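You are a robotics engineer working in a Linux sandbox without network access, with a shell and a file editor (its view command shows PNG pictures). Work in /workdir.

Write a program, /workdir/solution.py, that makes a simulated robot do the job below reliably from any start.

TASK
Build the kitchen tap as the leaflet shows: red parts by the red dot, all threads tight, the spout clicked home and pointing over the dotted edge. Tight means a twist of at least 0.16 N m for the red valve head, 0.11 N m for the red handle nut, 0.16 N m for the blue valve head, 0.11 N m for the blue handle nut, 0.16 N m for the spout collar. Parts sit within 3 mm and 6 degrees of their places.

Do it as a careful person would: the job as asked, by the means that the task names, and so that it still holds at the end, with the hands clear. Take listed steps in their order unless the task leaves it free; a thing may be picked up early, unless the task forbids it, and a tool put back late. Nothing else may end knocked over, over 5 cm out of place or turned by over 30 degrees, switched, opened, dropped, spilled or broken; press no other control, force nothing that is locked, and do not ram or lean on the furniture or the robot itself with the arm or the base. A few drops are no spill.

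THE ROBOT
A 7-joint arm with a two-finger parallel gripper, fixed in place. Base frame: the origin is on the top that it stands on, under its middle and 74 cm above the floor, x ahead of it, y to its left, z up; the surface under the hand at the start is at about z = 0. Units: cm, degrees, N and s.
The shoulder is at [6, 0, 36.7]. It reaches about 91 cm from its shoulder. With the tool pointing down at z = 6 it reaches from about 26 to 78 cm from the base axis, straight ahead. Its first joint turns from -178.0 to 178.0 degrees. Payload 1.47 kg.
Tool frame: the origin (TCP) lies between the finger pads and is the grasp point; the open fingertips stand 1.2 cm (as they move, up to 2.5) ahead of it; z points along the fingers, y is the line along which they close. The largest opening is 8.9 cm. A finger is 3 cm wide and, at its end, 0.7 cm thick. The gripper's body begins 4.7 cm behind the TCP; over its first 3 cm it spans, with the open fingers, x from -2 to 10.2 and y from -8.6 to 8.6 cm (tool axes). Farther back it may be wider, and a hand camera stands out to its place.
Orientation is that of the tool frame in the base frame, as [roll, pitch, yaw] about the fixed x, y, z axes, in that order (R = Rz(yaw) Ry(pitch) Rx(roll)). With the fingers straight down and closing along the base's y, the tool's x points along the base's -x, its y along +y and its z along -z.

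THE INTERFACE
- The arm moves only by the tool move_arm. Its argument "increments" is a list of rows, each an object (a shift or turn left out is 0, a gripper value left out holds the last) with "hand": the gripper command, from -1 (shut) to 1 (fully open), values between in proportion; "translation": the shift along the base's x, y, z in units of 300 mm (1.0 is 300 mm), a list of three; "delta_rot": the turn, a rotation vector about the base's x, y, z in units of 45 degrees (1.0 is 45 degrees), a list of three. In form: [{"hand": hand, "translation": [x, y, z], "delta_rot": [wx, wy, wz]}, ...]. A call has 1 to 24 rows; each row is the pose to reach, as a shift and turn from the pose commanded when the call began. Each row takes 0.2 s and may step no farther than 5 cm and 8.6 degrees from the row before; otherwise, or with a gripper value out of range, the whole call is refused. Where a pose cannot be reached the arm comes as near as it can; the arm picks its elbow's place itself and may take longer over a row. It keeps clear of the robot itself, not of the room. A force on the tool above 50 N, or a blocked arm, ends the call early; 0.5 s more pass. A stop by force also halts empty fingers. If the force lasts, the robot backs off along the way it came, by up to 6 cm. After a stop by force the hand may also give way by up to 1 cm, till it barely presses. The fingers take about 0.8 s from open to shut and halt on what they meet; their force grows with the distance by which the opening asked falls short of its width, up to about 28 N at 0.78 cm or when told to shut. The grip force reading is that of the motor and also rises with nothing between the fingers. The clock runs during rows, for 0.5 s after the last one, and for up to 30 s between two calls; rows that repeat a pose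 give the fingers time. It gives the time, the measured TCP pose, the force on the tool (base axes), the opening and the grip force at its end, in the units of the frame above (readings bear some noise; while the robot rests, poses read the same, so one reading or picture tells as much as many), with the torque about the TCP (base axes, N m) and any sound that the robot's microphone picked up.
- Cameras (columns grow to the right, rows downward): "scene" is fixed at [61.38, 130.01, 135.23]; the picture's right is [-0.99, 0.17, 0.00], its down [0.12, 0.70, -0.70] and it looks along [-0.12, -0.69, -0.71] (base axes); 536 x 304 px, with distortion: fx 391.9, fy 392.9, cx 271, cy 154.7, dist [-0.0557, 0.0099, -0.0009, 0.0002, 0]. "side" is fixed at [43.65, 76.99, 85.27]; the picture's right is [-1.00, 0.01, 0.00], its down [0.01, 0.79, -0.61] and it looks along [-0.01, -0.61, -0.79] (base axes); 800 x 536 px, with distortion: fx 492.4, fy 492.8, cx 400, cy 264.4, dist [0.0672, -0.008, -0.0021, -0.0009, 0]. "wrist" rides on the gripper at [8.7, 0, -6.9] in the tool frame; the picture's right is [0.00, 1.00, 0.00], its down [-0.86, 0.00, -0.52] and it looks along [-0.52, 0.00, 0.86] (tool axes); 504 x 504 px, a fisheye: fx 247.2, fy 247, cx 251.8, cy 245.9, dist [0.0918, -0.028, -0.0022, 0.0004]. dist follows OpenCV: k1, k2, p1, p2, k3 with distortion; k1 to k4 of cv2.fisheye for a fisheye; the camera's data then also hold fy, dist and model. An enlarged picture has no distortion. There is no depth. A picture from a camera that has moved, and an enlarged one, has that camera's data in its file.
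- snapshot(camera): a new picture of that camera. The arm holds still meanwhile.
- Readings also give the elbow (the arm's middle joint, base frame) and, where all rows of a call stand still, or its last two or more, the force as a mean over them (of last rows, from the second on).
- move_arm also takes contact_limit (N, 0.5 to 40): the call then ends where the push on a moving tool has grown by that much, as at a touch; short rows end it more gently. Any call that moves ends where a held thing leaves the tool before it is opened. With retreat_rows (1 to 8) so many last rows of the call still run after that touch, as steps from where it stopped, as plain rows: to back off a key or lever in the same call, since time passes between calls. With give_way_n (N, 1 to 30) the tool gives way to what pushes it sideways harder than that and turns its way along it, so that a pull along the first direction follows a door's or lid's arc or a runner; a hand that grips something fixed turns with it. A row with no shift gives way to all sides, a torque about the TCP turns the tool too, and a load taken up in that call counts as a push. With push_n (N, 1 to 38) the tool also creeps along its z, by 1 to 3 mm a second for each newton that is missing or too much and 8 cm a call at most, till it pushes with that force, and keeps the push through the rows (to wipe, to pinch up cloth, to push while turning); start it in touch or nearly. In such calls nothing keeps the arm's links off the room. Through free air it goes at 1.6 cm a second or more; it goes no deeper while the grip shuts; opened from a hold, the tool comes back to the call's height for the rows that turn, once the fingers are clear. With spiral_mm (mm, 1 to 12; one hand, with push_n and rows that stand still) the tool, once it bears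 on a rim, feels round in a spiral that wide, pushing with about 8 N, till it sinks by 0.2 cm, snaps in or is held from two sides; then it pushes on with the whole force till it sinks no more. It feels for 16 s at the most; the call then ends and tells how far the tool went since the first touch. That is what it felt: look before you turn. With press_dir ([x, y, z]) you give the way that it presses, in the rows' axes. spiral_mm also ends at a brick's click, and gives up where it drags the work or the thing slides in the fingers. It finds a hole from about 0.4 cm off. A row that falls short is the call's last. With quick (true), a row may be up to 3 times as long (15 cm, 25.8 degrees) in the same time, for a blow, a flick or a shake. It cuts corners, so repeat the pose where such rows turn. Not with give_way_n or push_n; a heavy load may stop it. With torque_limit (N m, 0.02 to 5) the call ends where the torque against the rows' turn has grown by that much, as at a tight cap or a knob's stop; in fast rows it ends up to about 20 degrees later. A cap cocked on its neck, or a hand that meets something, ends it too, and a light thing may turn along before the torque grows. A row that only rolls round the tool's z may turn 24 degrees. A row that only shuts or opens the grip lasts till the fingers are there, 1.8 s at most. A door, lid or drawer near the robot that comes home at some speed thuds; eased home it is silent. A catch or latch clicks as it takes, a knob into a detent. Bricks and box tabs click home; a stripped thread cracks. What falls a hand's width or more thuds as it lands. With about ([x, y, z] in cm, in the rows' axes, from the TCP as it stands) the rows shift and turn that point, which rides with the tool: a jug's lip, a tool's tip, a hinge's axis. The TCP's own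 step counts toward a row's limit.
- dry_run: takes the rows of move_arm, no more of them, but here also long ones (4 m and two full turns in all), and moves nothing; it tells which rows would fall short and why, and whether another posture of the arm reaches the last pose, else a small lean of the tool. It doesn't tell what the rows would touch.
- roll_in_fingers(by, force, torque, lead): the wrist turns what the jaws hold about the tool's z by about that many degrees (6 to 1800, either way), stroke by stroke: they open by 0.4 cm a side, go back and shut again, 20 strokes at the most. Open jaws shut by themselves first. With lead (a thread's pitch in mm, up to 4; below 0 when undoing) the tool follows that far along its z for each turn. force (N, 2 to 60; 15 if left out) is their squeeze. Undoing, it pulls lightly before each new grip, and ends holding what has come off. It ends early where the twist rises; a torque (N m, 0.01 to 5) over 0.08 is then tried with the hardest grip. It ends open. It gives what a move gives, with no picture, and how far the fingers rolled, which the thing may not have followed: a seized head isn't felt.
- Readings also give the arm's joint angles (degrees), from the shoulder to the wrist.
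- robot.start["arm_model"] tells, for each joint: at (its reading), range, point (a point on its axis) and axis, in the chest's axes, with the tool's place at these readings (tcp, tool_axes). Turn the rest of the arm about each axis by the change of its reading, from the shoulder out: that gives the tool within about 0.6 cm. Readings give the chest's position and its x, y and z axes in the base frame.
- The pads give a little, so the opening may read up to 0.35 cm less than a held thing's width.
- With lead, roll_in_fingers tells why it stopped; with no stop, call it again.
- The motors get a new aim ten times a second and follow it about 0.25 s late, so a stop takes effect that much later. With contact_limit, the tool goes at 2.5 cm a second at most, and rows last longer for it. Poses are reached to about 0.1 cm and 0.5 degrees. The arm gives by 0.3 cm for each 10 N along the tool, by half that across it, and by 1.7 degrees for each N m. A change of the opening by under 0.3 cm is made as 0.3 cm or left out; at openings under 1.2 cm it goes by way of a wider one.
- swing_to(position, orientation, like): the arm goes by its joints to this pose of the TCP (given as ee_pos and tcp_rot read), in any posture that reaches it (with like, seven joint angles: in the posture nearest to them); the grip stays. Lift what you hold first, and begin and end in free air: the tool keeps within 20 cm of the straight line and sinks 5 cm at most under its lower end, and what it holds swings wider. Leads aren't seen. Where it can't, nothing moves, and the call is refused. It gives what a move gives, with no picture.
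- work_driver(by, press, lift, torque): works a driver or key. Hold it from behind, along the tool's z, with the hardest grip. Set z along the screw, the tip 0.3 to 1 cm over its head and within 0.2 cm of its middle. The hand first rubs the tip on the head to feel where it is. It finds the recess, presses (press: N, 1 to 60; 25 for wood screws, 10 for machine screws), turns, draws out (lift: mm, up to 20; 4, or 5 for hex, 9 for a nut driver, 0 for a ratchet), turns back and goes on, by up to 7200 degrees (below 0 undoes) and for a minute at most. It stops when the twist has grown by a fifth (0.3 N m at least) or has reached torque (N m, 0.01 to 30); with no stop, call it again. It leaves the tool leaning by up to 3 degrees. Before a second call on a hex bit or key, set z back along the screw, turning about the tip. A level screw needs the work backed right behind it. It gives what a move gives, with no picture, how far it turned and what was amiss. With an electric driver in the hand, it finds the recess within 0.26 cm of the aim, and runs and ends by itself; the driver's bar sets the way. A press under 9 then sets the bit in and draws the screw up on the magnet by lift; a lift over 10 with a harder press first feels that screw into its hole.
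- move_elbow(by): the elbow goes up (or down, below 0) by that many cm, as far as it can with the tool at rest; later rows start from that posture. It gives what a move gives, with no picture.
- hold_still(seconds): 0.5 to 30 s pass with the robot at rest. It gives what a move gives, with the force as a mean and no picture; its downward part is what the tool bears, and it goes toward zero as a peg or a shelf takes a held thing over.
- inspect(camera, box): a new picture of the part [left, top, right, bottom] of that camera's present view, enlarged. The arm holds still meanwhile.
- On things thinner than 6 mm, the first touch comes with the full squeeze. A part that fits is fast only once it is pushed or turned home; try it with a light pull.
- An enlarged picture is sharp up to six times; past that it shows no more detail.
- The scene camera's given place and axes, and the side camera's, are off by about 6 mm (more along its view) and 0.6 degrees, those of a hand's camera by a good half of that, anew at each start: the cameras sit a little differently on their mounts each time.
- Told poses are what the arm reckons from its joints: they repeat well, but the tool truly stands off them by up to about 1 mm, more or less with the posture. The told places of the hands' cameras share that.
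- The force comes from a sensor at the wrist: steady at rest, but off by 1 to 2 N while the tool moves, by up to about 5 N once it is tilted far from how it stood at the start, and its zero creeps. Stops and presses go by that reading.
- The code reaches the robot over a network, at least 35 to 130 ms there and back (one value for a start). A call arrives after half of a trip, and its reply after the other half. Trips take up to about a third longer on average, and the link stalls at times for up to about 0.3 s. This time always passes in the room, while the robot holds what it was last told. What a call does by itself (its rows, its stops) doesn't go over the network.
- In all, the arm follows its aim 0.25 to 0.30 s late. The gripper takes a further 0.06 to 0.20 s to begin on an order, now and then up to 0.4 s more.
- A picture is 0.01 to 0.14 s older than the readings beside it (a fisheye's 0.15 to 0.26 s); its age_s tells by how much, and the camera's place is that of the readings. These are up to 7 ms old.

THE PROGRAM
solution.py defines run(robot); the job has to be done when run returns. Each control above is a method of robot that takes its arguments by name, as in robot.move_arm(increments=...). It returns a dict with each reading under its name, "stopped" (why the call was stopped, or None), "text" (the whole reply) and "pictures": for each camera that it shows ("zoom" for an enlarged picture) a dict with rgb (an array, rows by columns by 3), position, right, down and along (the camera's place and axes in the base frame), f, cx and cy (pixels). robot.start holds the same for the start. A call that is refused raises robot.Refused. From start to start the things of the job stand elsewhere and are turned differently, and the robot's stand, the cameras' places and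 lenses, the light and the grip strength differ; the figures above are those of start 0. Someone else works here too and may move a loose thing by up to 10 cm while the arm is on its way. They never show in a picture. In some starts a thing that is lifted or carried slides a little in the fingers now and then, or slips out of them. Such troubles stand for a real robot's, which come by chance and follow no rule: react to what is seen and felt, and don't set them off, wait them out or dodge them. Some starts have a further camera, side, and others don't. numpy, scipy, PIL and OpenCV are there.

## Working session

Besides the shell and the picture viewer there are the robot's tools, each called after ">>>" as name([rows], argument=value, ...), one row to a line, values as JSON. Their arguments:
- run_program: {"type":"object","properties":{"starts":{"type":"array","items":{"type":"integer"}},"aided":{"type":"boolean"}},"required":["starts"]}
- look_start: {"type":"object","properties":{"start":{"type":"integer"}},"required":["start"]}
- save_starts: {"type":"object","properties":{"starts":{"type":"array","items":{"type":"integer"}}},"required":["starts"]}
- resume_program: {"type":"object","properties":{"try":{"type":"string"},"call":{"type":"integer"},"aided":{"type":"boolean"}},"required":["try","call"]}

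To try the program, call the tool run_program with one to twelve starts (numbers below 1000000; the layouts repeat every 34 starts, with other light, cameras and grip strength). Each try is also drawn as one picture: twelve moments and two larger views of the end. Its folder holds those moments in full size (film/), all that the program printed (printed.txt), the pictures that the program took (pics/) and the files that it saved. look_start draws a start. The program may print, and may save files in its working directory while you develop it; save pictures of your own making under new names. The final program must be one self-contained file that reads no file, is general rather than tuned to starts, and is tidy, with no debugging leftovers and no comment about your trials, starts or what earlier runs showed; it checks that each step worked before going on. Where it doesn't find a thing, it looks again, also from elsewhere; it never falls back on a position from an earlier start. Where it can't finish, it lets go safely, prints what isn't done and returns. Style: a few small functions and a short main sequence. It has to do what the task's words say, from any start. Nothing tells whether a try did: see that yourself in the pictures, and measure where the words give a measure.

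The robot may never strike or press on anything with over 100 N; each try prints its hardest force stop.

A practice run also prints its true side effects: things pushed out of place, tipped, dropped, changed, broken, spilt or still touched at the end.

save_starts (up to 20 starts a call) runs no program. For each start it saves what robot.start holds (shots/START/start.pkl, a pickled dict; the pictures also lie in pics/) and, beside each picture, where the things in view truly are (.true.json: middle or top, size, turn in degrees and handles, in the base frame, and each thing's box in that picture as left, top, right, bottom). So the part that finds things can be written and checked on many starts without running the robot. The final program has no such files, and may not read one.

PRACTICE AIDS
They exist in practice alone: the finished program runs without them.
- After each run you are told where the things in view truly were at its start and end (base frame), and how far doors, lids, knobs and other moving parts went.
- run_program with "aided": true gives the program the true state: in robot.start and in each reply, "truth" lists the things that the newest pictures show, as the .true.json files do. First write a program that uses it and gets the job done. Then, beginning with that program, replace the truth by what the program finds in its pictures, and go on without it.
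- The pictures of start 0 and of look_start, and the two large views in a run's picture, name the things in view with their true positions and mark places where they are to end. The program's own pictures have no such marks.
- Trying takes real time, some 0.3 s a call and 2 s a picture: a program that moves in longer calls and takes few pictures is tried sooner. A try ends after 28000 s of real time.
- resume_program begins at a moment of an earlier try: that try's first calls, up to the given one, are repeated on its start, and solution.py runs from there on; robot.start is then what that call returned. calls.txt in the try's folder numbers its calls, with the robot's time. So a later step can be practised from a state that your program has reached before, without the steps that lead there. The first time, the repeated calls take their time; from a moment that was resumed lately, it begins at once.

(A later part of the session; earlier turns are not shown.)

```bash
cd /workdir; cat src/p3* src/p4*
```

```text
# ---------------------------------------------------------------- seeing

BINS = 8
FAINT = 0.04


class View:
    """An enlarged wrist picture, with what the matching needs of it."""

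    def __init__(self, picture, distance, mount, hand=()):
        self.told = shift(picture["position"])
        self.told[:3, :3] = np.array([picture["right"], picture["down"], picture["along"]]).T
        self.pose, self.rgb = self.told @ mount, picture["rgb"]
        self.f, self.centre = picture["f"], np.array([picture["cx"], picture["cy"]])
        self.pixel, self.clear = distance / self.f, np.ones(self.rgb.shape[:2], np.uint8)
        for *centre, radius in hand:
            ring = carry(aligned(shift(centre), self.eye - centre) @ turn(Z, np.arange(0, 360, 30)), X[None] * radius)[:, 0]
            if local(self.pose, ring)[:, 2].min() > 1:
                cv2.fillConvexPoly(self.clear, np.int32(self.project(ring)), 0)

    @property
    def eye(self):
        return place_of(self.pose)

    def project(self, points):
        seen = local(self.pose, points)
        return seen[..., :2] / np.maximum(seen[..., 2:], 1e-3) * self.f + self.centre

    def shows(self, points, margin=2):
        """Which of the points lie in the picture, and not behind the hand."""
        pixels = self.project(points)
        inside = np.clip(pixels, margin, np.array(self.rgb.shape[1::-1]) - 1 - margin)
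        return (inside == pixels).all(-1) & (self.clear[inside[..., 1].astype(int), inside[..., 0].astype(int)] > 0)

    def logs(self, zoom=1.0):
        small = cv2.resize(self.rgb, None, fx=zoom, fy=zoom, interpolation=cv2.INTER_AREA)
        return np.log(blur(np.float32(small), 0.7 if self.pixel / zoom > 0.04 else 1.2) + 8)

    def packed_logs(self):
        return np.int16(self.logs() * 4096)

    def sample(self, points):
        pixels = np.float32(self.project(points))
        return cv2.remap(self.packed_logs, pixels, None, cv2.INTER_LINEAR, borderMode=cv2.BORDER_REPLICATE) / 4096

    def coarse(self):
        """The zoom of a coarse copy, and its maps: edges by direction, then the colours."""
        zoom = min(1.0, self.pixel / 0.07)
        logs = self.logs(zoom)
        down, right = np.gradient(logs, axis=(0, 1))
        slopes = [norm(right * np.cos(a) + down * np.sin(a)) for a in np.arange(BINS) * np.float32(np.pi / BINS)]
        maps = [saturate(slopes[k] - slopes[k - BINS // 2]) for k in range(BINS)]
        maps = [blur(cv2.dilate(m, np.ones((2, 2)), anchor=(0, 0)) + cv2.dilate(m, np.ones((2, 2))), 0.7) / 2
                for m in maps] + colours(logs)
        return zoom, np.uint8(np.array(maps) * 255)


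def blur(image, width):
    return cv2.GaussianBlur(image, (0, 0), width)


def saturate(slope):
    slope = np.maximum(slope, 0)
    return slope / (slope + FAINT)


def colours(logs):
    """How much each pixel is brass (which may glare), red, blue or none of them."""
    warm, yellow = logs[..., 0] - logs[..., 1], logs[..., 1] - logs[..., 2]
    brass, red, blue, glare = (np.clip(share, 0, 1) for share in (
        (yellow - 0.5 * warm - 0.33) / 0.2, (warm - 0.8 * yellow - 0.17) / 0.15, (-warm - yellow - 0.25) / 0.3,
        (logs[..., 1] - 5.3) / 0.15))
    return [np.maximum(brass, 0.8 * glare), red, blue, 1 - np.maximum(np.maximum(brass / 2, red), blue)]


def edges_in(view, shape, pose, span):
    """For the shape's outline at this pose: how far off the picture's edges lie, and how clear they are."""
    points, across, weights = shape.outline(local(pose, view.eye))
    points, across = carry(pose, points), across @ pose[:3, :3].T
    shown = view.shows(points, 4)
    points, across, weights = points[shown], across[shown], weights[shown]
    if len(points) == 0:
        return points, across, weights, weights, weights
    count = int(span / view.pixel) + 2
    steps = np.arange(-count, count + 1) * view.pixel
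    lines = points[:, None] + across[:, None] * steps[:, None]
    along = np.cross(across, unit(view.eye - points))[:, None] * view.pixel
    before, after = view.sample(lines - along), view.sample(lines + along)
    slope = norm(np.gradient(before + after, axis=1)) / 2
    clear = saturate(slope - norm(after - before) / 2)
    peak = (slope >= np.roll(slope, 1, 1)) & (slope >= np.roll(slope, -1, 1))
    best = (peak * clear * np.exp(-(steps / (span + view.pixel)) ** 2))[:, 1:-1].argmax(1) + 1
    rows = np.arange(len(best))
    low, top, high = slope[rows, best - 1], slope[rows, best], slope[rows, best + 1]
    offsets = steps[best] + view.pixel * np.clip((high - low) / (2 * (2 * top - low - high) + 1e-9), -1, 1)
    return points, across, weights, offsets, clear[rows, best] * peak[rows, best]


def fit(shape, pose, views, spans=(0.2, 0.12, 0.08, 0.05), slack=(2, 2, 2, 30, 30, 30), calibrate=False):
    """Moves the pose, by about its slack at most, till the outline lies on the pictures' edges.

    Gives the pose and how well it fits, from 0 to 1. To calibrate, the camera's mount is moved as well.
    """
    slack = np.array([*slack, *np.array([0.3, 0.3, 0.3, 0.4, 0.4, 0.4]) * (1 if calibrate else 1e-6)])
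    stiffness, moved = np.diag((0.02 / slack) ** 2), np.zeros(12)
    for span in spans:
        rows = []
        for view in views:
            points, across, weights, offsets, clear = edges_in(view, shape, pose, span)
            swing, sway = (np.radians(np.cross(points - c, across)) for c in (place_of(pose), view.eye))
            axes, noise = view.pose[:3, :3], np.hypot(span / 3, view.pixel / 2)
            rows.append(np.column_stack([across, swing, -across @ axes, -sway @ axes, offsets,
                                         weights * clear * (0.02 / noise) ** 2 * 10, np.full(len(clear), noise)]))
        rows = np.vstack(rows)
        effect, (offsets, weights, noise), step = rows[:, :12], rows[:, 12:].T, np.zeros(12)
        for _ in range(5):
            trust = effect.T * weights / (1 + ((offsets - effect @ step) / noise) ** 2)
            step = np.linalg.solve(trust @ effect + stiffness, trust @ offsets - stiffness @ moved)
        pose, moved = shift(step[:3]) @ turned(pose, step[3:6]), moved + step
        for view in views if calibrate else ():
            view.pose = view.pose @ shift(step[6:9]) @ turn(step[9:])
    return pose, mean_of_best([agreement(view, shape, pose) for view in views])


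def agreement(view, shape, pose):
    """How well one picture bears out the shape at this pose: its edges in all directions, and its colours."""
    _, across, weights, offsets, clear = edges_in(view, shape, pose, 0.03)
    if weights.sum() < 1:
        return np.nan
    matched = weights * clear * np.exp(-(offsets / np.hypot(0.05, view.pixel)) ** 2)
    across = unit(across @ view.pose[:3, :2])
    wanted = (across.T * weights) @ across + np.eye(2) * weights.sum() / 100
    edges = np.linalg.eigvals(np.linalg.solve(wanted, (across.T * matched) @ across)).real.min()
    spots, colour = shape.visible_spots(local(pose, view.eye))
    shown = view.shows(carry(pose, spots))
    if not shown.any():
        return edges
    shares = np.array(colours(view.sample(carry(pose, spots[shown])[None])[0]))
    return edges * (0.3 + 0.7 * min(shares[c, colour[shown] == c].mean() for c in set(colour[shown])))


def mean_of_best(scores):
    """The mean over the better views: in some of them something may be in the way."""
    scores = sorted((score for score in scores if not np.isnan(score)), reverse=True)
    return float(np.mean(scores[:np.clip(len(scores) - 1, 2, 3)])) if scores else 0.0


@functools.lru_cache(maxsize=4000)
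def template(shape, polar, azimuth):
    """Twice twenty points of the outline, for two directions, and twelve coloured spots, as seen from this direction."""
    eye = axis_of(turn(Z, azimuth) @ turn(Y, max(polar, 2))) * 40
    points, across, weights = shape.outline(eye)
    sideways = (across @ turn(Z, azimuth)[:3, 1]) ** 2
    chosen = np.hstack([np.searchsorted(np.cumsum(share), (np.arange(20) + 0.5) / 20 * share.sum())
                        for share in (weights * (0.02 + sideways), weights * (1.02 - sideways))])
    spots, colour = shape.visible_spots(eye)
    if len(spots) == 0:
        spots, colour = np.zeros((1, 3)), np.array([PLAIN])
    picked = np.linspace(0, len(spots) - 1, 12).round().astype(int)
    return np.vstack([points[chosen], spots[picked]]), across[chosen], colour[picked]


def coarse_scores(view, shape, poses, offsets):
    """How well each pose, shifted by each offset, lies on the picture's edges and colours."""
    toward = unit(np.einsum("nij,ni->nj", poses[:, :3, :3], view.eye - place_of(poses)))
    azimuth = heading(toward)
    if shape.round_about_z:
        poses, azimuth = poses @ turn(Z, azimuth), azimuth * 0
    keys = zip(np.round(angle_between(toward, Z) / 4) * 4, np.round(azimuth / 15) * 15)
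    points, across, colour = (np.array(column) for column in zip(*(template(shape, *key) for key in keys)))
    points = carry(poses, points)
    pixels = view.project(points)
    across = view.project(points[:, :40] + 0.01 * across @ np.swapaxes(poses[:, :3, :3], 1, 2)) - pixels[:, :40]
    layer = np.hstack([np.round(heading(across) / 180 * BINS).astype(int) % BINS, BINS + colour])
    zoom, maps = view.coarse
    middle = points.mean((0, 1))
    strides = [1, maps.shape[2]]
    slides = np.int32(np.round((view.project(middle + offsets) - view.project(middle)) * zoom) @ strides)
    cells = np.clip(np.round((pixels + 0.5) * zoom - 0.5), 0, np.array(maps.shape[:0:-1]) - 1) @ strides
    values = maps.take(np.int32(layer * maps[0].size + cells)[..., None] + slides, mode="clip")
    upright, level, tint = (part.sum(1, np.uint16) / (255 * part.shape[1]) for part in np.split(values, [20, 40], 1))
    return np.minimum(upright, level) * (0.3 + 0.7 * tint)


def search(shape, poses, offsets, views, count=3):
    """The few best of the poses, each at its best offset, with their coarse scores."""
    scores = np.sort([coarse_scores(view, shape, poses, offsets) for view in views], 0)
    scores = scores[int(len(views) > 2):].mean(0)
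    best = np.argsort(-scores.max(1))[:count]
    return [(shift(offsets[scores[k].argmax()]) @ poses[k], scores[k].max()) for k in best]


# ---------------------------------------------------------------- finding things

MAP_CELL, MAP_SIZE = 0.25, 560
ON_TABLE = (2, 2, 0.001, 0.001, 0.001, 5)


def top_view(view, image, frame):
    """The picture as a map of the frame's x-y plane, and which cells of the map it shows."""
    plane = inverse(view.pose) @ frame @ shift(-FLAT * MAP_CELL * MAP_SIZE / 2)
    lens = np.array([[view.f, 0, view.centre[0]], [0, view.f, view.centre[1]], [0, 0, 1]])
    matrix = lens @ (plane[:3, [0, 1, 3]] * [MAP_CELL, MAP_CELL, 1])
    image, shown = (cv2.warpPerspective(source, matrix, (MAP_SIZE, MAP_SIZE), flags=cv2.WARP_INVERSE_MAP | 1)
                    for source in (image, cv2.erode(np.float32(view.clear), np.ones((9, 9)))))
    cells = np.arange(MAP_SIZE)
    ahead = matrix[2, 0] * cells + matrix[2, 1] * cells[:, None] + matrix[2, 2] > 0
    return image, (shown > 0.99) & ahead


def mosaic(views, measure, frame):
    """The mean of a measure of the pictures, as a map; nearer views count for more."""
    total, count = np.zeros((2, MAP_SIZE, MAP_SIZE), np.float32)
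    for view in views:
        image, shown = top_view(view, measure(view), frame)
        total, count = total + image * shown / view.pixel, count + shown / view.pixel
    return np.float32(total / np.maximum(count, 1e-6))


def peaks(values, apart, count, least=0.0):
    """The places of a map's highest peaks."""
    size = 2 * int(apart / MAP_CELL) + 1
    rows, columns = np.nonzero((values == cv2.dilate(values, np.ones((size, size)))) & (values > least))
    best = np.argsort(-values[rows, columns])[:count]
    return np.column_stack([(np.column_stack([columns[best], rows[best]]) - MAP_SIZE / 2) * MAP_CELL, best * 0])


def cell_of(place):
    return tuple(np.clip(np.round(place[..., 1::-1] / MAP_CELL + MAP_SIZE / 2), 0, MAP_SIZE - 1).astype(int).T)


def tints(view):
    logs = view.logs()
    return logs[..., 0] - logs[..., 1], logs[..., 1] - logs[..., 2]


def darker_wood(view):
    warm, yellow = tints(view)
    return np.clip((warm - 0.7 * yellow + 0.06) / 0.16, 0, 1) * np.clip(warm / 0.1 - 1, 0, 1)


def paper(view):
    warm, yellow = tints(view)
    return np.clip((0.6 - abs(warm + yellow)) / 0.4, 0, 1.3) * np.clip(view.logs()[..., 1] - 3.5, 0, 1)


def blue_cloth(view):
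    return colours(view.logs())[BLUE]


def unrest(view):
    """High where edges run in all directions, which wood grain and shadows do not."""
    down, right = np.gradient(np.log(blur(np.float32(view.rgb), 0.1 / view.pixel) + 50), axis=(0, 1))
    xx, yy, xy = ((a * b).sum(-1) for a, b in ((right, right), (down, down), (right, down)))
    scale = 1 / (xx + yy + (0.7 * view.pixel) ** 2)
    xx, yy, xy = (blur(product * scale, 0.8 / view.pixel) for product in (xx, yy, xy))
    return np.sqrt(np.maximum(xx + yy - np.hypot(xx - yy, 2 * xy), 0))


def tap_in(view):
    """The body's pose by its red and its blue dot, and how well it fits."""
    frame = shift([*view.eye[:2], DECK])
    logs, shown = top_view(view, view.logs(), frame)
    warm, yellow = logs[..., 0] - logs[..., 1], logs[..., 1] - logs[..., 2]
    shown = cv2.erode(np.uint8(shown), np.ones((9, 9)))
    reds, blues = (peaks((blur(tint, 1.5) - blur(tint, 5)) * shown, 2, 12, 0.01) + [*view.eye[:2], 0]
                   for tint in (warm - 0.5 * yellow, -warm - yellow))
    results = [(None, 0)]
    for red, blue in itertools.product(reds, blues):
        if abs(norm(red - blue) - 2 * DOT[0]) < 1.2:
            pose = shift((red + blue) / 2) @ turn(Z, heading(red - blue)) @ shift(-Y * DOT[1])
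            pose, score = fit(SHAPES["deck"], pose, [view], (0.8, 0.4, 0.2), ON_TABLE)
            results.append((pose, score * view.shows(carry(pose, SHAPES["deck"].edges[:, :3])).mean()))
    return max(results, key=lambda result: result[1])


def patches(values, frame, half, count):
    """Poses of the rectangles of this half size that stand out most from what lies before and beside them."""
    cells = grid(*[np.arange(-120, 121) * MAP_CELL] * 2, [0]).reshape(241, 241, 3).swapaxes(0, 1)
    best, spins = np.zeros((2, MAP_SIZE, MAP_SIZE), np.float32)
    for spin in range(-30, 31, 2):
        own = local(turn(Z, spin), cells)[..., :2]
        beyond = (abs(own) - half).max(-1)
        inner, outer = (beyond < 0) & (beyond > -2.5), (beyond > 0) & (beyond < 2.5) & (own[..., 1] > -half[1])
        score = cv2.filter2D(values, -1, np.float32(inner / inner.sum() - outer / outer.sum()))
        best, spins = np.maximum(best, score), np.where(score > best, spin, spins)
    return [frame @ shift(place) @ turn(Z, spins[cell_of(place)]) for place in peaks(best, 20, count, 0.2)]


def rise_of(name, tilt):
    """How far a part's middle lies over its lowest point."""
    return max(r * np.sin(np.radians(tilt)) - z * np.cos(np.radians(tilt)) for r, z, *_ in SHAPES[name].profile)


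def resting(name, floors):
    """The ways in which a part may stand, lean or lie over the origin, on floors of these heights."""
    poses = []
    for tilt, floor in itertools.product(KINDS[name].tilts, floors):
        rise = floor + rise_of(name, tilt)
        step = 360 if tilt % 180 == 0 else 15 if rise_of(name, 0) > rise_of(name, 90) else 45
        for bearing, spin in itertools.product(range(0, 360, step), range(0, 90, 10 if name == "handle" else 90)):
            poses.append(shift(Z * rise) @ turn(Z, bearing) @ turn(Y, tilt) @ turn(Z, spin))
    return np.array(poses)


def refine(shape, pose, views, reach, swing):
    """The best pose within this reach and swing of the given one, and how well it fits."""
    spins = grid(*[np.linspace(-swing, swing, 5)] * 2, [0] if shape.round_about_z else [-swing / 2, 0, swing / 2])
    offsets = grid(*[np.linspace(-reach, reach, 9)] * 3)
    found = search(shape, pose @ turn(spins), offsets[norm(offsets) <= reach * 1.1], views, 1)
    return fit(shape, found[0][0], views, (0.15, 0.08, 0.05))


def views_of(points, views, count=3):
    """The sharpest few of the views that show the points, one from each viewpoint."""
    chosen = []
    for view in sorted(views, key=lambda view: norm(view.eye - points[0]) / view.f):
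        if view.shows(points).mean() > 0.85 and all(norm(view.eye - other.eye) > 3 for other in chosen):
            chosen.append(view)
    return chosen[:count]


def recognise(place, names, floors, views, reach=2.2):
    """Which of the named parts may lie at about this place."""
    guesses = []
    for name in names:
        poses = shift(place * FLAT) @ resting(name, floors)
        guesses += [Thing(name, *guess) for guess in search(SHAPES[name], poses, disc(reach, 0.16), views, 2)]
    guesses.sort(key=lambda guess: -evidence(guess, 0.3))
    return [Thing(guess.name, *refine(SHAPES[guess.name], guess.pose, views, 0.5, 8))
            for guess in guesses[:4] if guess.score > 0.42]


def evidence(thing, by_chance=0.1):
    """A large outline is less likely than a small one to fit by chance, and flat parts seldom lie on their side."""
    size = norm(SHAPES[thing.name].walls[:, [2, 6]]).max()
    unusual = tilt_of(thing.pose) > 60 and thing.kind is not HEAD
    return (thing.score * (0.8 if unusual else 1) - by_chance) * np.sqrt(size)


def overlap(thing, obstacles):
    balls = thing.balls()
    return (distances(obstacles, balls[:, :3]) < 0.4 * balls[:, 3]).any()


def spout_in(views, boards):
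    """The spout, standing in its block on one of the boards."""
    stems = []
    for board, offset in itertools.product(boards, grid(*[np.arange(-12, 13, 3)] * 2, [-SHAPES["spout"].foot])):
        pose = board @ shift(offset)
        near = views_of(place_of(pose) + np.outer([-9, -4, 1, 6], Z), views, 4)
        stems += [(*search(SHAPES["stem"], pose[None], disc(2.1, 0.15), near, 1)[0], near)] if len(near) > 1 else []
    found = [spout_at(pose, 0.75, near) for pose, _, near in sorted(stems, key=lambda stem: -stem[1])[:16]]
    return max(found, key=lambda thing: thing.score, default=None)


def spout_at(pose, reach, views):
    (pose, _), = search(SHAPES["spout"], pose @ turn(Z, np.arange(0, 360, 3)), disc(reach, 0.15), views, 1)
    return Thing("spout", *fit(SHAPES["spout"], pose, views, (0.5, 0.3, 0.15, 0.08, 0.05), (1, 1, 0.05, 2, 2, 10)))


def spout_in_hand(view, pose):
    """How the spout has swung between the fingers, by the two thin dark seals at its foot, and how clear they are."""
    swing, aside = grid(np.arange(-20, 20, 0.1), np.linspace(-0.2, 0.2, 9)).T
    poses = shift(np.outer(aside, Y) + Z * 1.5) @ turn(Y, swing) @ shift(Z * -1.5) @ pose
    arc = turn(Z, heading(local(pose, view.eye)) + np.arange(-50, 51, 5))[:, :3, 0] * 0.85
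    below, on, above = (np.array([view.sample(carry(poses, arc + Z * (height + step))).mean(-1) for height in SEALS])
                        for step in (-0.18, 0, 0.18))
    scores = saturate(np.minimum(below, above) - on).mean(-1).min(0)
    return poses[scores.argmax()], scores.max()


STAND = [box(shift([-0.5, 4.25, 8.5]), (13.7, 17.45, 1.5)), box(shift([-0.5, 4.25, 5]), (13.2, 13, 5)),
         cylinder(shift(X * 6), 7, 10, 40), cylinder(shift([-10, 17, 0]), 5, 10, 100)]


class Bench:
    """What is known of the table: the tap, the fixtures round it, and the parts."""

    def __init__(self, tap):
        self.tap, self.boards, self.rails, self.holder = tap, [], [], None
        self.loose, self.doubtful, self.fitted = [], [], []
        self.floors = [box(tap @ shift([0, 1.14, DECK / 2]), (13.5, 6, DECK / 2))]
        self.fixtures, self.surveys = list(STAND), 0
        for side in (BLUE_SIDE, MIDDLE, RED_SIDE):
            self.fixtures += [cylinder(self.socket(side), 1.45, DECK, 7), cylinder(self.socket(side), 1.15, 7, MOUTH)]

    def socket(self, side):
        return self.tap @ shift(X * side * SOCKET_PITCH)

    def seat(self, name, side):
        return self.socket(side) @ shift(Z * (KINDS[name].seat - SHAPES[name].foot)) @ turn(Z, 90)

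    def obstacles(self, without=None):
        things = [thing for thing in self.loose + self.fitted if thing is not without]
        return self.floors + self.rails + self.fixtures + obstacles_of(things)

    def wanted(self):
        """How many of each part are not yet on the tap."""
        if any(t.pose[2, 3] < 0 for t in self.fitted): return collections.Counter([n for n, _ in LEAFLET[len(self.fitted):]] + [t.name for t in self.fitted if t.pose[2, 3] < 0])  #D
        return collections.Counter(name for name, _ in LEAFLET[len(self.fitted):])

    def floor_heights(self, points):
        heights = np.zeros(len(points))
        for pose, half, _ in self.floors + self.rails:
            over = (abs(local(pose, points)) < half)[:, :2].all(1)
            heights[over] = np.maximum(heights[over], pose[2, 3] + half[2])
        return heights

    def recognise(self, place, views, reach=2.2):
        floors = set(self.floor_heights(place + disc(3.5, 0.5)).round(1))
        floors |= {2.0} if floors & {1.2} and not self.rails else set()
        found = recognise(place, self.wanted().keys() - {"spout"}, floors, views, reach)
        solid = self.fixtures + obstacles_of(self.fitted)
        return [thing for thing in found if not overlap(thing, solid)
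                and min(abs(thing.pose[2, 3] - rise_of(thing.name, tilt_of(thing.pose)) - floor) for floor in floors) < 0.6]

    def add_fixtures(self, views):
        """Finds the boards and the leaflet; tells whether all are there."""
        level = self.tap @ shift(Z * BOARD[2])
        boards = [fit(SHAPES["board"], pose, views, (0.4, 0.2, 0.1), ON_TABLE)[0]
                  for pose in patches(mosaic(views, darker_wood, level), level, BOARD[:2], 2)]
        feet = [foot for foot in patches(mosaic(views, paper, self.tap), self.tap, (21, 1.25), 5)
                if local(self.tap, place_of(foot))[1] < 0]
        sheets = [fit(SHAPES["leaflet"], foot @ shift(Y * 1.25), views, (1, 0.5, 0.25, 0.1), ON_TABLE) for foot in feet]
        say('sheets', [(place_of(inverse(self.tap) @ p)[:2], round(s, 2)) for p, s in sheets])  #D
        sheet, score = max(sheets, key=lambda result: result[1], default=(None, 0))
        if score < 0.18 or len(boards) < 2:
            return False
        wall = self.tap @ shift([0, local(self.tap, place_of(sheet))[1] - 30, 50])
        self.boards = boards
        self.floors += [box(board @ shift(-Z * BOARD[2] / 2), BOARD * [1, 1, 0.5], 1.5) for board in boards]
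        self.fixtures += [box(sheet @ LEAFLET_LEAN @ shift([0, -1, 15]), (21.5, 1.5, 15.5)), box(wall, (100, 10, 50)),
                          box(sheet @ shift([0, -10, 2]), (21.5, 8, 2)), box(sheet @ shift([0, -14, 8]), (21.5, 4, 8))]
        return True

    def add_spout(self, views):
        """Finds the spout and the block that it stands in; tells whether they are there."""
        spout = spout_in(views, self.boards)
        say('spout', spout.score)  #D
        if spout is None or spout.score < 0.3:
            return False
        block = shift(place_of(spout.pose @ shift(Z * -12)) * FLAT + Z * 3) @ turn(Z, heading(spout.pose[:3, 0]))
        self.holder = spout.pose
        self.loose.append(spout)
        self.fixtures.append(box(block, (2.3, 2.3, 1.7)))
        return True

    def named(self, name):
        return [thing for thing in self.loose if thing.name == name]

    def find_rails(self):
        """Gaskets that lie above a board lie on a rail along it."""
        rails = []
        for board in self.boards:
            places = [local(board, place_of(thing.pose)) for thing in self.named("gasket")]
            across = [place[1] for place in places if (abs(place[:2]) < BOARD[:2]).all() and place[2] > 0.5]
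            rails += [box(board @ shift([0, np.median(across), 0.4]), (11.7, 0.55, 0.4))] if across else []
        return rails

    def restless_places(self, views):
        """Places on the table where something may lie, the likeliest first."""
        level = self.tap @ shift(Z * 1.5)
        interest = mosaic(views, unrest, level) * (blur(mosaic(views, blue_cloth, level), 10) < 0.25)
        cells = grid(np.arange(-56, 56, 0.5), np.arange(-24, 44, 0.5), [0])
        places = carry(level, cells[np.argsort(-interest[cell_of(cells)])[:len(cells) // 2]])
        return places[(distances(self.fixtures, places) > 0.7) & (distances(self.fixtures, places + Z * 6) > 0)]

    def list_parts(self, views):
        """Works through the restless places till all parts are surely found."""
        places, guesses, sure = self.restless_places(views), [], []
        spout = self.named("spout")
        for count in range(80):
            if len(places) == 0 or (len(sure) == self.wanted().total() and count > 2 * len(sure)):
                break
            near = views_of(places[0] + disc(2.5, 2.5), views)
            guesses += self.recognise(places[0], near) if len(near) > 1 else []
            self.loose = spout + self.likeliest(guesses)
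            sure = [thing for thing in self.loose if evidence(thing) > 0.24]
            places = places[(norm(places - places[0]) > 2.3) & (distances(obstacles_of(sure), places) > 0.8)]
        self.rails = self.rails or self.find_rails()
        self.doubtful = [guess for guess in sorted(guesses, key=lambda guess: -evidence(guess))
                         if evidence(guess) > 0.05 and not overlap(guess, obstacles_of(sure))]
        say('places', count, [(t.name, local(self.tap, place_of(t.pose)).round(1).tolist(), int(tilt_of(t.pose)), round(t.score, 2)) for t in self.loose])  #D

    def likeliest(self, guesses):
        """The best of the guesses that go together, no more of a kind than the leaflet has."""
        wanted, chosen = self.wanted(), []
        for guess in sorted(guesses, key=lambda guess: -evidence(guess)):
            if wanted[guess.name] > 0 and evidence(guess) > 0.1 and not any(
                    overlap(guess, other.obstacles()) for other in chosen if norm(place_of(guess.pose - other.pose)) < 6):
                wanted[guess.name] -= 1
                chosen.append(guess)
        return chosen
```

```bash
cd /workdir; cat src/p5* src/p6*
```

```text
# ---------------------------------------------------------------- the arm and the room it needs

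FOOT, SHOULDER_JOINT = X * 6, np.array([6, 0, 36.7])
DOWN = turn(X, 180)
WIDEST = 8.9


def fingertip(opening):
    """How far the fingertips stand ahead of the TCP."""
    return np.sqrt(5.5 ** 2 - ((opening - 1.9) / 2) ** 2) - 2.98


def hand_balls(opening):
    """Balls that fill the fingers, the hand and the wrist, with a margin that grows towards the wrist."""
    pad, tip = opening / 2, fingertip(opening)
    half = np.vstack([
        grid(np.linspace(-1.5, 1.5, 7), [pad + 0.05], [tip], [0.01]), grid([-1.5, 0, 1.5], [pad + 0.7], [tip], [0.01]),
        grid([-0.85, 0.85], [pad + 0.65], [tip - 0.8], [0.65]),
        grid([-0.8, 0.8], [pad + 0.95], [tip - 1.8, tip - 3], [1]),
        grid([-0.5, 0.5], [pad + 1.7], [tip - 4.4], [1.5]),
        grid([0], [pad + 2.4], [-3.9], [1.9]), grid([0], [pad / 2 + 4.4], [-6.5], [2.4]),
        grid([-0.3, 2], [1.2, 3.7], [-6.7], [2.1]), grid([0.8], [2.5], [-9, -12], [3.6]),
        grid([-4.9], [1.2], [-9.5, -11.7], [2.5]), grid([6], [0.5], [-7.8, -10.5], [2]),
        grid([9.3], [0.5], [-7.8], [2.2]), grid([0], [0], [-16, -21], [6]), grid([0], [0], [-30], [10])])
    return np.vstack([half, (half * [1, -1, 1, 1])[half[:, 1] > 0]])


def polar(pose):
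    """Reach, bearing and height from the arm's foot, the tool's lean (two figures) and its twist."""
    out = place_of(pose) - FOOT
    own = turn(Z, -heading(out)) @ pose @ DOWN
    lean = unit(np.cross(Z, axis_of(own))) * tilt_of(own)[..., None]
    twist = heading((turn(-lean) @ own)[..., :3, 0])
    return np.stack([norm(out[..., :2]), heading(out), out[..., 2], lean[..., 0], lean[..., 1], twist], -1)


def from_polar(rows):
    reach, bearing, height, _, _, twist = rows.T
    out = shift(np.outer(reach, X) + np.outer(height, Z))
    return shift(FOOT) @ turn(Z, bearing) @ out @ turn(rows[:, 3:] * [1, 1, 0]) @ turn(Z, twist) @ DOWN


def effort(poses):
    """How awkward each pose is for the arm; infinite where it is surely out of reach."""
    axis = axis_of(poses)
    back = place_of(poses) - 24.7 * axis - SHOULDER_JOINT
    wrist = back - 7.6 * unit(np.cross(axis, np.cross(back * FLAT, Z) * -1))
    near, span = norm(back[..., :2]), norm(wrist)
    _, _, _, aside, inward, twist = np.moveaxis(polar(poses), -1, 0)
    cost = (np.maximum(23 - near, 0) / 2.5) ** 2 + (np.maximum(span - 61, 0) / 2) ** 2
    cost += (twist / 130) ** 4 + (twist / 200) ** 2 + (aside / 45) ** 2 + (inward / 55) ** 2
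    in_reach = (near > 17) & (span > 13.8) & (span < 65.5) & (abs(twist) < 165) & (np.hypot(aside, inward) < 66)
    return np.where(in_reach, cost, np.inf)


def line(start, end, step=4.5):
    """Poses along the straight way, without the start."""
    way, spin = place_of(end) - place_of(start), turn_between(start, end)
    count = int(max(norm(way) / step, norm(spin) / min(8, 4 * step))) + 1
    return np.array([shift(way * k / count) @ turned(start, spin * k / count) for k in range(1, count + 1)])


def arch(start, end, height):
    """Poses along the way up to this height, round the arm's foot and down."""
    first, last = polar(start), polar(end)
    corners = [first, first.copy(), last.copy(), last]
    corners[1][2], corners[2][2] = max(first[2], height), max(last[2], height)
    rows = []
    for a, b in zip(corners[:-1], corners[1:]):
        reach, bearing, rise, *lean, twist = b - a
        length = norm(np.array([reach, rise, np.radians(bearing) * max(a[0], b[0])]))
        angle = np.hypot(norm(np.array(lean)), abs(bearing + twist)) + 0.3 * min(abs(bearing), abs(twist))
        count = int(max(length / 4, angle / 6.5) + 0.99)
        rows += [a + (b - a) * k / count for k in range(1, count + 1)] + [b] * (count > 0)
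    return from_polar(np.array(rows + [last]))


def backed(pose, distance):
    return pose @ shift(-Z * distance)


def free_way(start, end, obstacles, balls):
    """The lowest way that keeps clear of the obstacles, and over things that may have been moved."""
    ends = gaps(obstacles, np.array([start, end]), balls).min(0)
    margin, best = np.minimum(ends - 0.1, 1.5), (np.inf, None)
    for height, before, after in sorted(itertools.product(range(10, 50, 3), (0, 6, 12), (0, 6, 12)), key=sum):
        first, last = backed(start, before), backed(end, after)
        middle = arch(first, last, height)
        way = np.concatenate([line(start, first)[:before], middle, line(last, end)[:after]])
        corners = np.concatenate([[start], way])
        between = shift(np.diff(place_of(corners), axis=0) / 2) @ corners[:-1]
        low = (carry(middle, balls[:, :3])[..., 2] - balls[:, 3]).min(1) < 8
        aside = [norm((place_of(middle) - place_of(pose))[:, :2]) > 3 for pose in (first, last)]
        lack = (margin - gaps(obstacles, np.concatenate([way, between]), balls)).max() + (low & aside[0] & aside[1]).any()
        lack += 0.7 * np.isinf(effort(middle)).any()
        if lack <= 0:
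            return way
        best = min(best, (lack, way), key=lambda option: option[0])
    if best[0] > 1.4:
        raise Trouble("there is no free way for the arm")
    return best[1]


class Arm:
    """The robot's controls in terms of poses. What it holds is kept as a thing in the tool's frame."""

    def __init__(self, robot):
        self.robot, self.asked, self.mount, self.held = robot, WIDEST, np.eye(4), None
        self.note(robot.start)
        self.aim = self.pose
        self.lens = robot.start["pictures"]["wrist"]
        self.camera = inverse(self.pose) @ View(self.lens, 1, self.mount).pose

    def note(self, reply):
        self.reply, self.opening, self.force = reply, reply["opening"], np.array(reply["force"])
        self.pose = shift(reply["ee_pos"])
        self.pose[:3, :3] = Rotation.from_euler("xyz", reply["tcp_rot"], degrees=True).as_matrix()

    def rows(self, poses):
        return [{"hand": float(np.clip(2 * self.asked / WIDEST - 1, -1, 1)),
                 "translation": ((place_of(pose) - place_of(self.aim)) / 30).tolist(),
                 "delta_rot": (turn_between(self.aim, pose) / 45).tolist()} for pose in poses]

    def follow(self, poses, **limits):
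        """Moves through the poses; tells whether the arm got through them."""
        for first in range(0, len(poses), 24):
            part = poses[first:first + 24]
            self.note(self.robot.move_arm(increments=self.rows(part), **limits))
            short = self.reply["stopped"] or "out of reach" in self.reply["text"]
            self.aim = self.pose if short else part[-1]
            if short:
                say('    short', self.reply['stopped'], extra(self.reply)) if not limits else 0  #D
                return False
        return True

    def go(self, pose, step=4.5, **limits):
        return self.follow(line(self.aim, pose, step), **limits)

    def feel_to(self, pose):
        """Moves slowly; tells whether it got there without a touch."""
        return self.go(pose, 0.35, contact_limit=4)

    def travel(self, pose, obstacles):
        balls = hand_balls(self.opening)
        if not self.follow(free_way(self.aim, pose, obstacles, np.vstack([balls, self.held.hull()]) if self.held else balls)):
            raise Trouble("the arm did not get there")
        if abs(self.reply["joint angles"][2]) > 25:
            self.note(self.robot.move_elbow(by=30))
        self.settle()

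    def trim(self, pose):
        """Takes out what is left of the way to a pose that the arm was sent to."""
        for _ in range(2):
            if norm(place_of(pose - self.pose)) > 0.04 or norm(turn_between(self.pose, pose)) > 0.3:
                self.go(pose @ inverse(self.pose) @ self.aim)

    def is_wound(self):
        """Whether the elbow hangs aside, or the wrist has turned over."""
        _, _, elbow, _, wrist, bend, _ = self.reply["joint angles"]
        return abs(elbow) > 25 or abs(wrist) > 70 or bend < 10

    def swing(self, pose):
        """Goes by the joints to a high pose, with the elbow up and the wrist straight."""
        _, bearing, _, _, _, twist = polar(pose)
        say('  swing from', self.reply['joint angles'])  #D
        self.note(self.robot.swing_to(position=place_of(pose).tolist(), like=[bearing, -10, 0, 120, 0, 70, -twist],
                                      orientation=Rotation.from_matrix(pose[:3, :3]).as_euler("xyz", True).tolist()))
        self.aim = self.pose
        say('  swung to', self.reply['joint angles'], self.reply['stopped'])  #D

    def is_holding(self):
        return self.opening > 0.2 and self.reply["grasp_force"] > 3

    def settle(self):
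        self.note(self.robot.hold_still(seconds=0.5))

    def set_opening(self, opening):
        if opening != self.asked:
            self.asked = opening
            self.follow([self.aim])

    def unwind(self):
        """Rolls the wrist back towards the middle of its range."""
        angle = -self.reply["joint angles"][6]
        self.follow(self.aim @ turn(Z, np.linspace(0, angle, int(abs(angle) / 20) + 2)[1:]))

    def can_follow(self, *stops):
        """Whether a dry run reaches all these poses, one after the other."""
        legs = [arch(a, b, 15) for a, b in zip([self.aim, *stops], stops)]
        poses = [leg[k] for leg in legs for k in np.unique(np.linspace(len(leg) - 1, 0, 24 // len(legs), dtype=int))]
        reply = self.robot.dry_run(increments=self.rows(poses))
        say('    dry', self.reply['joint angles'], polar(np.array(stops)).round(), str(reply["would fall short"])[:150]) if "would fall short" in reply else 0  #D
        return "would fall short" not in reply

    def sees(self, poses, target, within):
        """Whether, from these poses, the target lies near the picture's middle and not below the fingers."""
        camera = poses @ self.camera
        seen = np.einsum("...i,...ij", target - place_of(camera), camera[..., :3, :3])
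        off = angle_between(seen, Z)
        return (off < within) & (off * unit(seen[..., :2])[..., 1] < within / 3.5)

    def look(self, target, radius):
        """An enlarged picture of a ball round the target."""
        seen = local(self.pose @ self.camera, target)
        off = np.radians(angle_between(seen, Z))
        middle = unit(seen[:2]) * off * (1 + self.lens["dist"][0] * off ** 2 + self.lens["dist"][1] * off ** 4)
        middle = middle * self.lens["f"] + [self.lens["cx"], self.lens["cy"]]
        half = max(42, self.lens["f"] * np.arctan(radius / norm(seen)))
        size = np.array(self.lens["rgb"].shape[1::-1])
        middle = np.clip(middle, half, size - half)
        reply = self.robot.inspect(camera="wrist", box=[int(v) for v in (*(middle - half), *(middle + half))])
        balls = hand_balls(self.opening)
        hand = np.column_stack([carry(self.pose, balls[:, :3]), balls[:, 3]])[balls[:, 2] > -7]
        return View(reply["pictures"]["zoom"], norm(seen), self.mount, hand)


# ---------------------------------------------------------------- looking round

HIGH = 38


def go_high(arm, reach, bearing, twist=0):
    """Takes the hand to a place above everything on the table, and the arm to its usual posture."""
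    pose = from_polar(np.array([[np.clip(reach, 32, 60), bearing, HIGH, 0, 0, twist]]))[0]
    arrived = arm.follow(arch(arm.aim, pose, HIGH))
    for _ in range(4):
        if not arrived and arm.pose[2, 3] < 28:
            reach, bearing = polar(arm.aim)[:2]
            arm.go(shift(turn(Z, bearing)[:3, 0] * np.clip((50 - reach) / 2, -6, 8) + Z * 6) @ arm.aim)
    if arm.pose[2, 3] < 22:
        raise Trouble("the arm did not get above the table")
    if not arrived or arm.is_wound():
        arm.swing(pose)
    arm.settle()


def measure_tap(arm, tap):
    """Fits the tap, and how the camera truly sits on the hand, to close pictures from four sides."""
    decks, sockets = [], []
    go_high(arm, *polar(tap)[:2])
    for twist, lean, distance in ((0, 0, 23), (-85, 15, 21), (85, -15, 21), (0, 0, 14)):
        pose = turn(Z, polar(tap)[1] + twist) @ turn(Y, lean) @ DOWN
        eye = place_of(tap) + Z * MOUTH - pose[:3, :3] @ [-0.35, 0, 0.94] * distance
        arm.travel(shift(eye - place_of(pose @ arm.camera)) @ pose, Bench(tap).obstacles())
        arm.settle()
        decks.append(arm.look(place_of(tap) + Z * DECK, 15))
        sockets += [arm.look(place_of(Bench(tap).socket(side)) + Z * SHOULDER, 4.5) for side in (-1, 0, 1)]
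    tap, _ = fit(SHAPES["deck"], tap, decks, (1, 0.7, 0.4, 0.2, 0.15), ON_TABLE, True)
    for view in sockets:
        view.pose = view.told @ inverse(decks[0].told) @ decks[0].pose
    tap, score = fit(SHAPES["sockets"], tap, sockets, (0.2, 0.15, 0.1, 0.06, 0.04, 0.04), ON_TABLE, True)
    say('tap', place_of(tap), heading(tap[:3, 0]), score)  #D
    return tap, inverse(sockets[0].told) @ sockets[0].pose, score


def find_tap(arm):
    for reach, bearing in itertools.product((38, 55, 30), (0, 35, -35, 70, -70, 110, -110)):
        try:
            go_high(arm, reach, bearing)
            tap, score = tap_in(arm.look(place_of(arm.pose) * FLAT, 26))
            say('tap seen', score)  #D
            if score > 0.28:
                tap, mount, score = measure_tap(arm, tap)
                if score > 0.35:
                    arm.mount = mount
                    return tap
        except Trouble as trouble:
            print("Looking on for the tap:", trouble)
    raise Trouble("the tap's body is nowhere to be seen")


def overview(arm, tap, attempt, targets):
    """Pictures of the targets (place and radius) from a row of viewpoints, which differ with each attempt."""
    along, across, twist = ((0, 3, 0), (8, 14, 25), (-8, -4, -25))[attempt % 3]
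    stations = carry(tap, grid(np.arange(-44, 45, 22) + along, [across], [0]))
    if norm(stations[-1] - place_of(arm.pose)) < norm(stations[0] - place_of(arm.pose)):
        stations = stations[::-1]
    views = []
    for station in stations:
        go_high(arm, norm(station - FOOT) + 2, heading(station - FOOT), twist)
        views += [arm.look(place, radius) for place, radius in targets if arm.sees(arm.pose, place, 50)]
    return views


def survey(arm, bench):
    """Looks over the whole table and lists the loose parts anew."""
    tiles = [(place, 18) for place in carry(bench.tap, grid([-40, -14, 14, 40], [-4, 22], [0]))]
    sides = [(place, 21) for place in carry(bench.tap, grid([-32, 32], [5], [10]))]
    arm.set_opening(WIDEST)
    for _ in range(3):
        views = overview(arm, bench.tap, bench.surveys, tiles + ([] if bench.named("spout") else sides))
        bench.surveys += 1
        keep_views(views, bench)  #D
        if (bench.boards or bench.add_fixtures(views)) and (bench.named("spout") or bench.add_spout(views)):
            return bench.list_parts(views)
    raise Trouble("the boards, the leaflet and the spout are not all to be seen")


def viewpoints(arm, target, distance, obstacles):
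    """Handy poses with a free view of the target from about this distance, the best first."""
    reach, bearing = polar(shift(target))[:2]
    rows = grid(reach + np.arange(-20, 13, 4), bearing + np.degrees(np.arange(-12, 13, 4) / max(reach, 25)),
                target[2] + distance + np.array([-9, -5, 0, 6]), [0], [-15, 0, 15], [-80, -40, 0, 40, 80])
    poses = from_polar(rows[rows[:, 0] > 10])
    rays = place_of(poses @ arm.camera) - target
    cost = effort(poses) + ((norm(rays) - distance) / 4) ** 2 + ((angle_between(rays, Z) - 28) / 15) ** 2
    cost += abs(polar(poses)[:, 5]) / 60
    order = np.argsort(np.where(arm.sees(poses, target, 35), cost, np.inf))[:500]
    poses, rays = poses[order[cost[order] < 30]], rays[order[cost[order] < 30]]
    sight = distances(obstacles, target + unit(rays)[:, None] * np.arange(4, 26)[:, None]).min(1) > 1.2
    clear = (gaps(obstacles, poses, hand_balls(WIDEST)).min(1) > 1.5) & arm.sees(poses, target, 35)
    return [*poses[clear & sight], *poses[clear & ~sight]]


def close_views(arm, bench, thing, count=2):
    """Pictures of a thing from different sides."""
    target, radius = place_of(thing.pose), 5.5
    if thing.name == "spout":
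        target, radius = carry(thing.pose, np.array([[4, 0, -2]]))[0], 12
    if arm.is_wound():
        go_high(arm, *polar(shift(target))[:2])
    arm.set_opening(WIDEST)
    views, tried = [], []
    for pose in viewpoints(arm, target, 14 + radius, bench.obstacles(thing)):
        ray = place_of(pose @ arm.camera) - target
        if len(views) == count or len(tried) > 12:
            break
        if (gaps(thing.obstacles(), pose, hand_balls(WIDEST)).min() > 1.5
                and all(angle_between(ray, view.eye - target) > 35 for view in views)
                and all(norm(place_of(pose - other)) > 5 for other in tried)):
            tried.append(pose)
            if arm.can_follow(pose):
                arm.travel(pose, bench.obstacles())
                views.append(arm.look(target, radius))
    if len(views) < 2:
        raise Trouble(f"the {thing.name} cannot be seen from close by")
    return views


def bed(bench, thing, views):
    """Takes a nearly upright part to stand flat on its floor, if the pictures bear that out."""
    shape, pose = SHAPES[thing.name], aligned(thing.pose, Z)
    pose[2, 3] = bench.floor_heights(place_of(pose)[None])[0] - shape.foot
    pose, score = fit(shape, pose, views, (0.15, 0.08, 0.05), (1, 1, 0.02, 0.001, 0.001, 10))
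    say('  bedded', tilt_of(thing.pose), place_of(pose - thing.pose), thing.score, score)  #D
    if tilt_of(thing.pose) < 30 and score > 0.8 * thing.score and thing.name != "spout":
        thing.pose = pose


def examine(arm, bench, thing):
    """Looks closely at where a thing is thought to be, and notes what is there. Gives the pictures."""
    views = close_views(arm, bench, thing)
    if thing.name == "spout":
        found = [spout_at(thing.pose, 1.2, views)]
    else:
        found = bench.recognise(place_of(thing.pose), views)
    best = max(found, key=evidence, default=None)
    say('  examined', thing.name, local(bench.tap, place_of(thing.pose)), [(t.name, round(t.score, 2), int(tilt_of(t.pose)), round(norm(place_of(t.pose - thing.pose)), 2)) for t in found])  #D
    keep(views, best or thing)  #D
    bench.doubtful = [guess for guess in bench.doubtful if norm(place_of(guess.pose - thing.pose)) > 2]
    if best is None or best.score < 0.25:
        bench.loose.remove(thing)
    else:
        thing.name, thing.pose, thing.score = best.name, best.pose, best.score
        bed(bench, thing, views)
    return views


def candidates(bench, name):
    """What may be a part of this name: first what is listed as one, then a few doubtful guesses."""
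    yield from sorted(bench.named(name), key=lambda thing: (thing.failures, -thing.score))
    for _ in range(3):
        for guess in [guess for guess in bench.doubtful if guess.name == name][:1]:
            bench.loose = [thing for thing in bench.loose if not overlap(guess, thing.obstacles())] + [guess]
            yield guess


def find(arm, bench, name):
    """A loose part of this name, with close pictures of it. Looks over the table again if need be."""
    for attempt in range(4):
        if attempt:
            print(f"Looking for the {name} again")
            survey(arm, bench)
        for thing in candidates(bench, name):
            thing.failures += 1
            views = examine(arm, bench, thing)
            if thing in bench.named(name):
                return thing, views
    raise Lost(f"the {name} is nowhere to be seen")
```

```bash
cd /workdir; cat src/p7*
```

```text
# ---------------------------------------------------------------- choosing a hold

PLAY = 1.2  # by how much the fingers open wider than what they take


@dataclasses.dataclass
class Plan:
    hold: np.ndarray  # the tool in the part's frame
    goal: np.ndarray  # where the part is taken to
    onto_tap: bool


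def holds_of(bench, thing):
    """The ways to hold a part, as deep as its floor allows: poses of the tool in its frame, their leans and costs."""
    spins = np.arange(45, 360, 90) if thing.name == "handle" else np.arange(0, 360, 15)
    leans = [0, *np.outer([-1, 1], [7, 14, 18, *range(22, 140 if tilt_of(thing.pose) < 120 else 180, 8)]).ravel()]
    ways = itertools.product((1, 0.5), (-1.15, -0.9, -0.5, 0, 0.5), spins, leans)
    rows = np.array([(height, depth, share, offset * np.sign(lean), spin, lean, number)
                     for share, offset, spin, lean in ways if lean or not offset
                     for number, (height, depth) in enumerate(thing.kind.grips)])
    height, depth, share, offset, spin, lean, cost = rows.T
    holds = shift(np.outer(height + SHAPES[thing.name].foot, Z)) @ turn(Z, spin) @ turn(Y, lean) @ DOWN
    holds = holds @ shift(np.outer(offset, X) + np.outer(depth * share - fingertip(thing.kind.width), Z))
    pads = np.outer([-1, 1], thing.kind.width / 2 + np.array([0, 0.7 + PLAY / 2])).ravel()
    tips = carry(thing.pose @ holds, grid(np.linspace(-1.5, 1.5, 25), pads, [fingertip(thing.kind.width)])).reshape(-1, 3)
    sunk = np.maximum(bench.floor_heights(tips) + 0.03 - tips[:, 2], 0).reshape(len(holds), -1).max(1)
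    back = sunk / np.maximum(-axis_of(thing.pose @ holds)[:, 2], 0.1)
    share = share - back / depth
    cost = np.where(share > 0.25, cost + (1 - share) ** 2 * 8 + offset ** 2 / 3, np.inf)
    return holds @ shift(np.outer(-back, Z)), lean, cost


def crowding(obstacles, poses, opening):
    """How little room the hand has at each pose; infinite where it would touch something."""
    balls = hand_balls(opening)
    room = gaps(obstacles, poses, balls)
    wanted = np.where(balls[:, 3] > 0.1, 0.7, 0.05)
    return np.where(room.min(1) > 0, (np.maximum(1 - room / wanted, 0) ** 2).max(1) * 2, np.inf)


def grasps(bench, thing):
    """The holds that are in reach and have room where the thing lies: hold, lean and cost."""
    holds, leans, costs = holds_of(bench, thing)
    poses = thing.pose @ holds
    costs = costs + effort(poses) + (leans / 60) ** 2
    order = np.argsort(costs)[:min(np.isfinite(costs).sum(), 2500)]
    others, everything = ([obstacle for obstacle in obstacles if distances([obstacle], place_of(thing.pose)[None], 45) < 45]
                          for obstacles in (bench.obstacles(thing), bench.obstacles()))
    for obstacles, distance, play in ((others, 0, 0), (everything, 0, PLAY), (everything, 2, PLAY), (everything, 5, PLAY)):
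        costs[order] += crowding(obstacles, backed(poses[order], distance), thing.kind.width + play) / 2
        order = order[np.isfinite(costs[order])]
    return [(holds[k], leans[k], costs[k]) for k in order[np.argsort(costs[order])]]


def seats(bench, name, side):
    """The poses in which a part may sit on the tap."""
    spins = {"spout": [0], "handle": range(0, 360, 90)}.get(name, range(0, 360, 15))
    return bench.seat(name, side) @ turn(Z, spins)


def stands(bench, thing):
    """Poses in which to set a part down on a board or the deck, with their costs.

    It rights itself from a tilt. Failing that it is laid where the hand can lean over it next time.
    """
    spots = [carry(board, grid(*[np.arange(-9, 10, 3)] * 2, [0])) for board in bench.boards]
    spots = np.vstack([*spots, carry(bench.tap, grid([-4.5, 4.5], [4.2], [DECK]))])
    radius, foot = thing.kind.bulk[0][0], SHAPES[thing.name].foot
    room = distances(bench.rails + bench.fixtures + obstacles_of(t for t in bench.loose + bench.fitted if t is not thing),
                     spots + Z * 0.5, 9) - radius
    costs = effort(shift(spots + Z * 3) @ turn(Z, heading(spots - FOOT)) @ DOWN) * 3 + np.maximum(4 - room, 0)
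    costs += (norm(spots - place_of(thing.pose)) + norm(spots - place_of(bench.tap))) / 30
    best = [k for k in np.argsort(costs) if room[k] > 1 and costs[k] < 12][:20]
    number, bearing = grid(best, np.arange(0, 360, 15)).astype(int).T
    frames, toppling = shift(spots[number]) @ turn(Z, bearing), np.degrees(np.arctan(-radius / foot))
    lying = frames @ shift(Z * radius) @ turn(Y, -90)
    again = [lying @ turn(Y, 46) @ DOWN @ turn(Z, twist) @ shift(-Z * 1.5) for twist in (0, 180)]
    again = np.min([effort(pose) + crowding(bench.obstacles(thing), backed(pose, 1.5), 2 * radius + PLAY) for pose in again], 0)
    laying = 14 + again + np.where(room[number] + radius + foot > 1, 0, np.inf)
    ways = [(toppling * k / 4, 0, k * k) for k in range(4)] + [(90, 0, laying), (90, 0.6, laying + 3), (105, 0.3, laying + 3)]
    ways += [(0, 0.6, 2)] if toppling > 50 else []
    return (np.vstack([frames @ shift(Z * (rise_of(thing.name, tilt) + drop)) @ turn(Y, -tilt) for tilt, drop, _ in ways]),
            np.hstack([costs[number] + cost for _, _, cost in ways]))


def best_goals(bench, thing, hold, poses, costs):
    """Of these goals for the part, the few best for this hold, with their costs."""
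    costs, width = costs + effort(poses @ hold), thing.kind.width
    order = np.nonzero(np.isfinite(costs))[0]
    costs[order] += crowding(bench.floors, poses[order] @ hold, width) / 4
    order = np.argsort(costs)[:min(np.isfinite(costs).sum(), 100)]
    obstacles = bench.obstacles(thing)
    for distance, play in ((0, 0), (0, PLAY), (4, PLAY)):
        costs[order] += crowding(obstacles, backed(poses[order] @ hold, distance), width + play) / 2
        order = order[np.isfinite(costs[order])]
    return [(costs[k], poses[k]) for k in order[np.argsort(costs[order])][:3]]


def plans_onto_tap(bench, thing, options, side):
    """A part goes straight onto the tap only if it stands upright, and a threaded one only if it is held upright."""
    kind = thing.kind
    most_lean = 60 if thing.name == "spout" else 0 if kind.twist else 25
    lift = shift(Z * (kind.caught - kind.seat) * 0.5)
    goals = seats(bench, thing.name, side)
    for hold, lean, cost in [grasp for grasp in options if abs(grasp[1]) <= most_lean and tilt_of(thing.pose) < 6][:60]:
        for further, goal in best_goals(bench, thing, hold, lift @ goals, np.zeros(len(goals))):
            yield cost + 2 * further + abs(lean) / 10, Plan(hold, inverse(lift) @ goal, True)


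def plans_to_stand(bench, thing, options):
    goals, known = stands(bench, thing), {}
    for hold, _, cost in options:
        own = turn(Z, -heading(hold[:3, 0] / 1000 - axis_of(hold)))
        key = tuple((own @ hold).round(1).ravel())
        if key not in known and len(known) < 400 and sum(map(bool, known.values())) < 40:
            known[key] = best_goals(bench, thing, own @ hold, *goals)
        for further, goal in known.get(key, ()):
            yield cost + further, Plan(hold, goal @ own, False)


def first_feasible(arm, thing, plans):
    """The cheapest plan that a dry run bears out."""
    failed = []
    for _, plan in sorted(plans, key=lambda option: option[0]):
        stops = np.array([thing.pose @ plan.hold, plan.goal @ plan.hold])
        if len(failed) < 20 and all(norm(turn_between(stops[:len(other)], other)).max() > 10 for other in failed):
            if arm.can_follow(*stops):
                return plan
            failed.append(stops if arm.can_follow(stops[0]) else stops[:1])
    return None


def plan_for(arm, bench, thing, side):
    """How to take a part onto the tap, or else to where it can be taken anew."""
    arm.set_opening(thing.kind.width + PLAY)
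    options = grasps(bench, thing)
    plan = first_feasible(arm, thing, plans_onto_tap(bench, thing, options, side))
    if plan is None and thing.name != "spout":
        plan = first_feasible(arm, thing, plans_to_stand(bench, thing, options))
    if plan is None:
        raise Trouble(f"there is no room to take the {thing.name}")
    return plan
```

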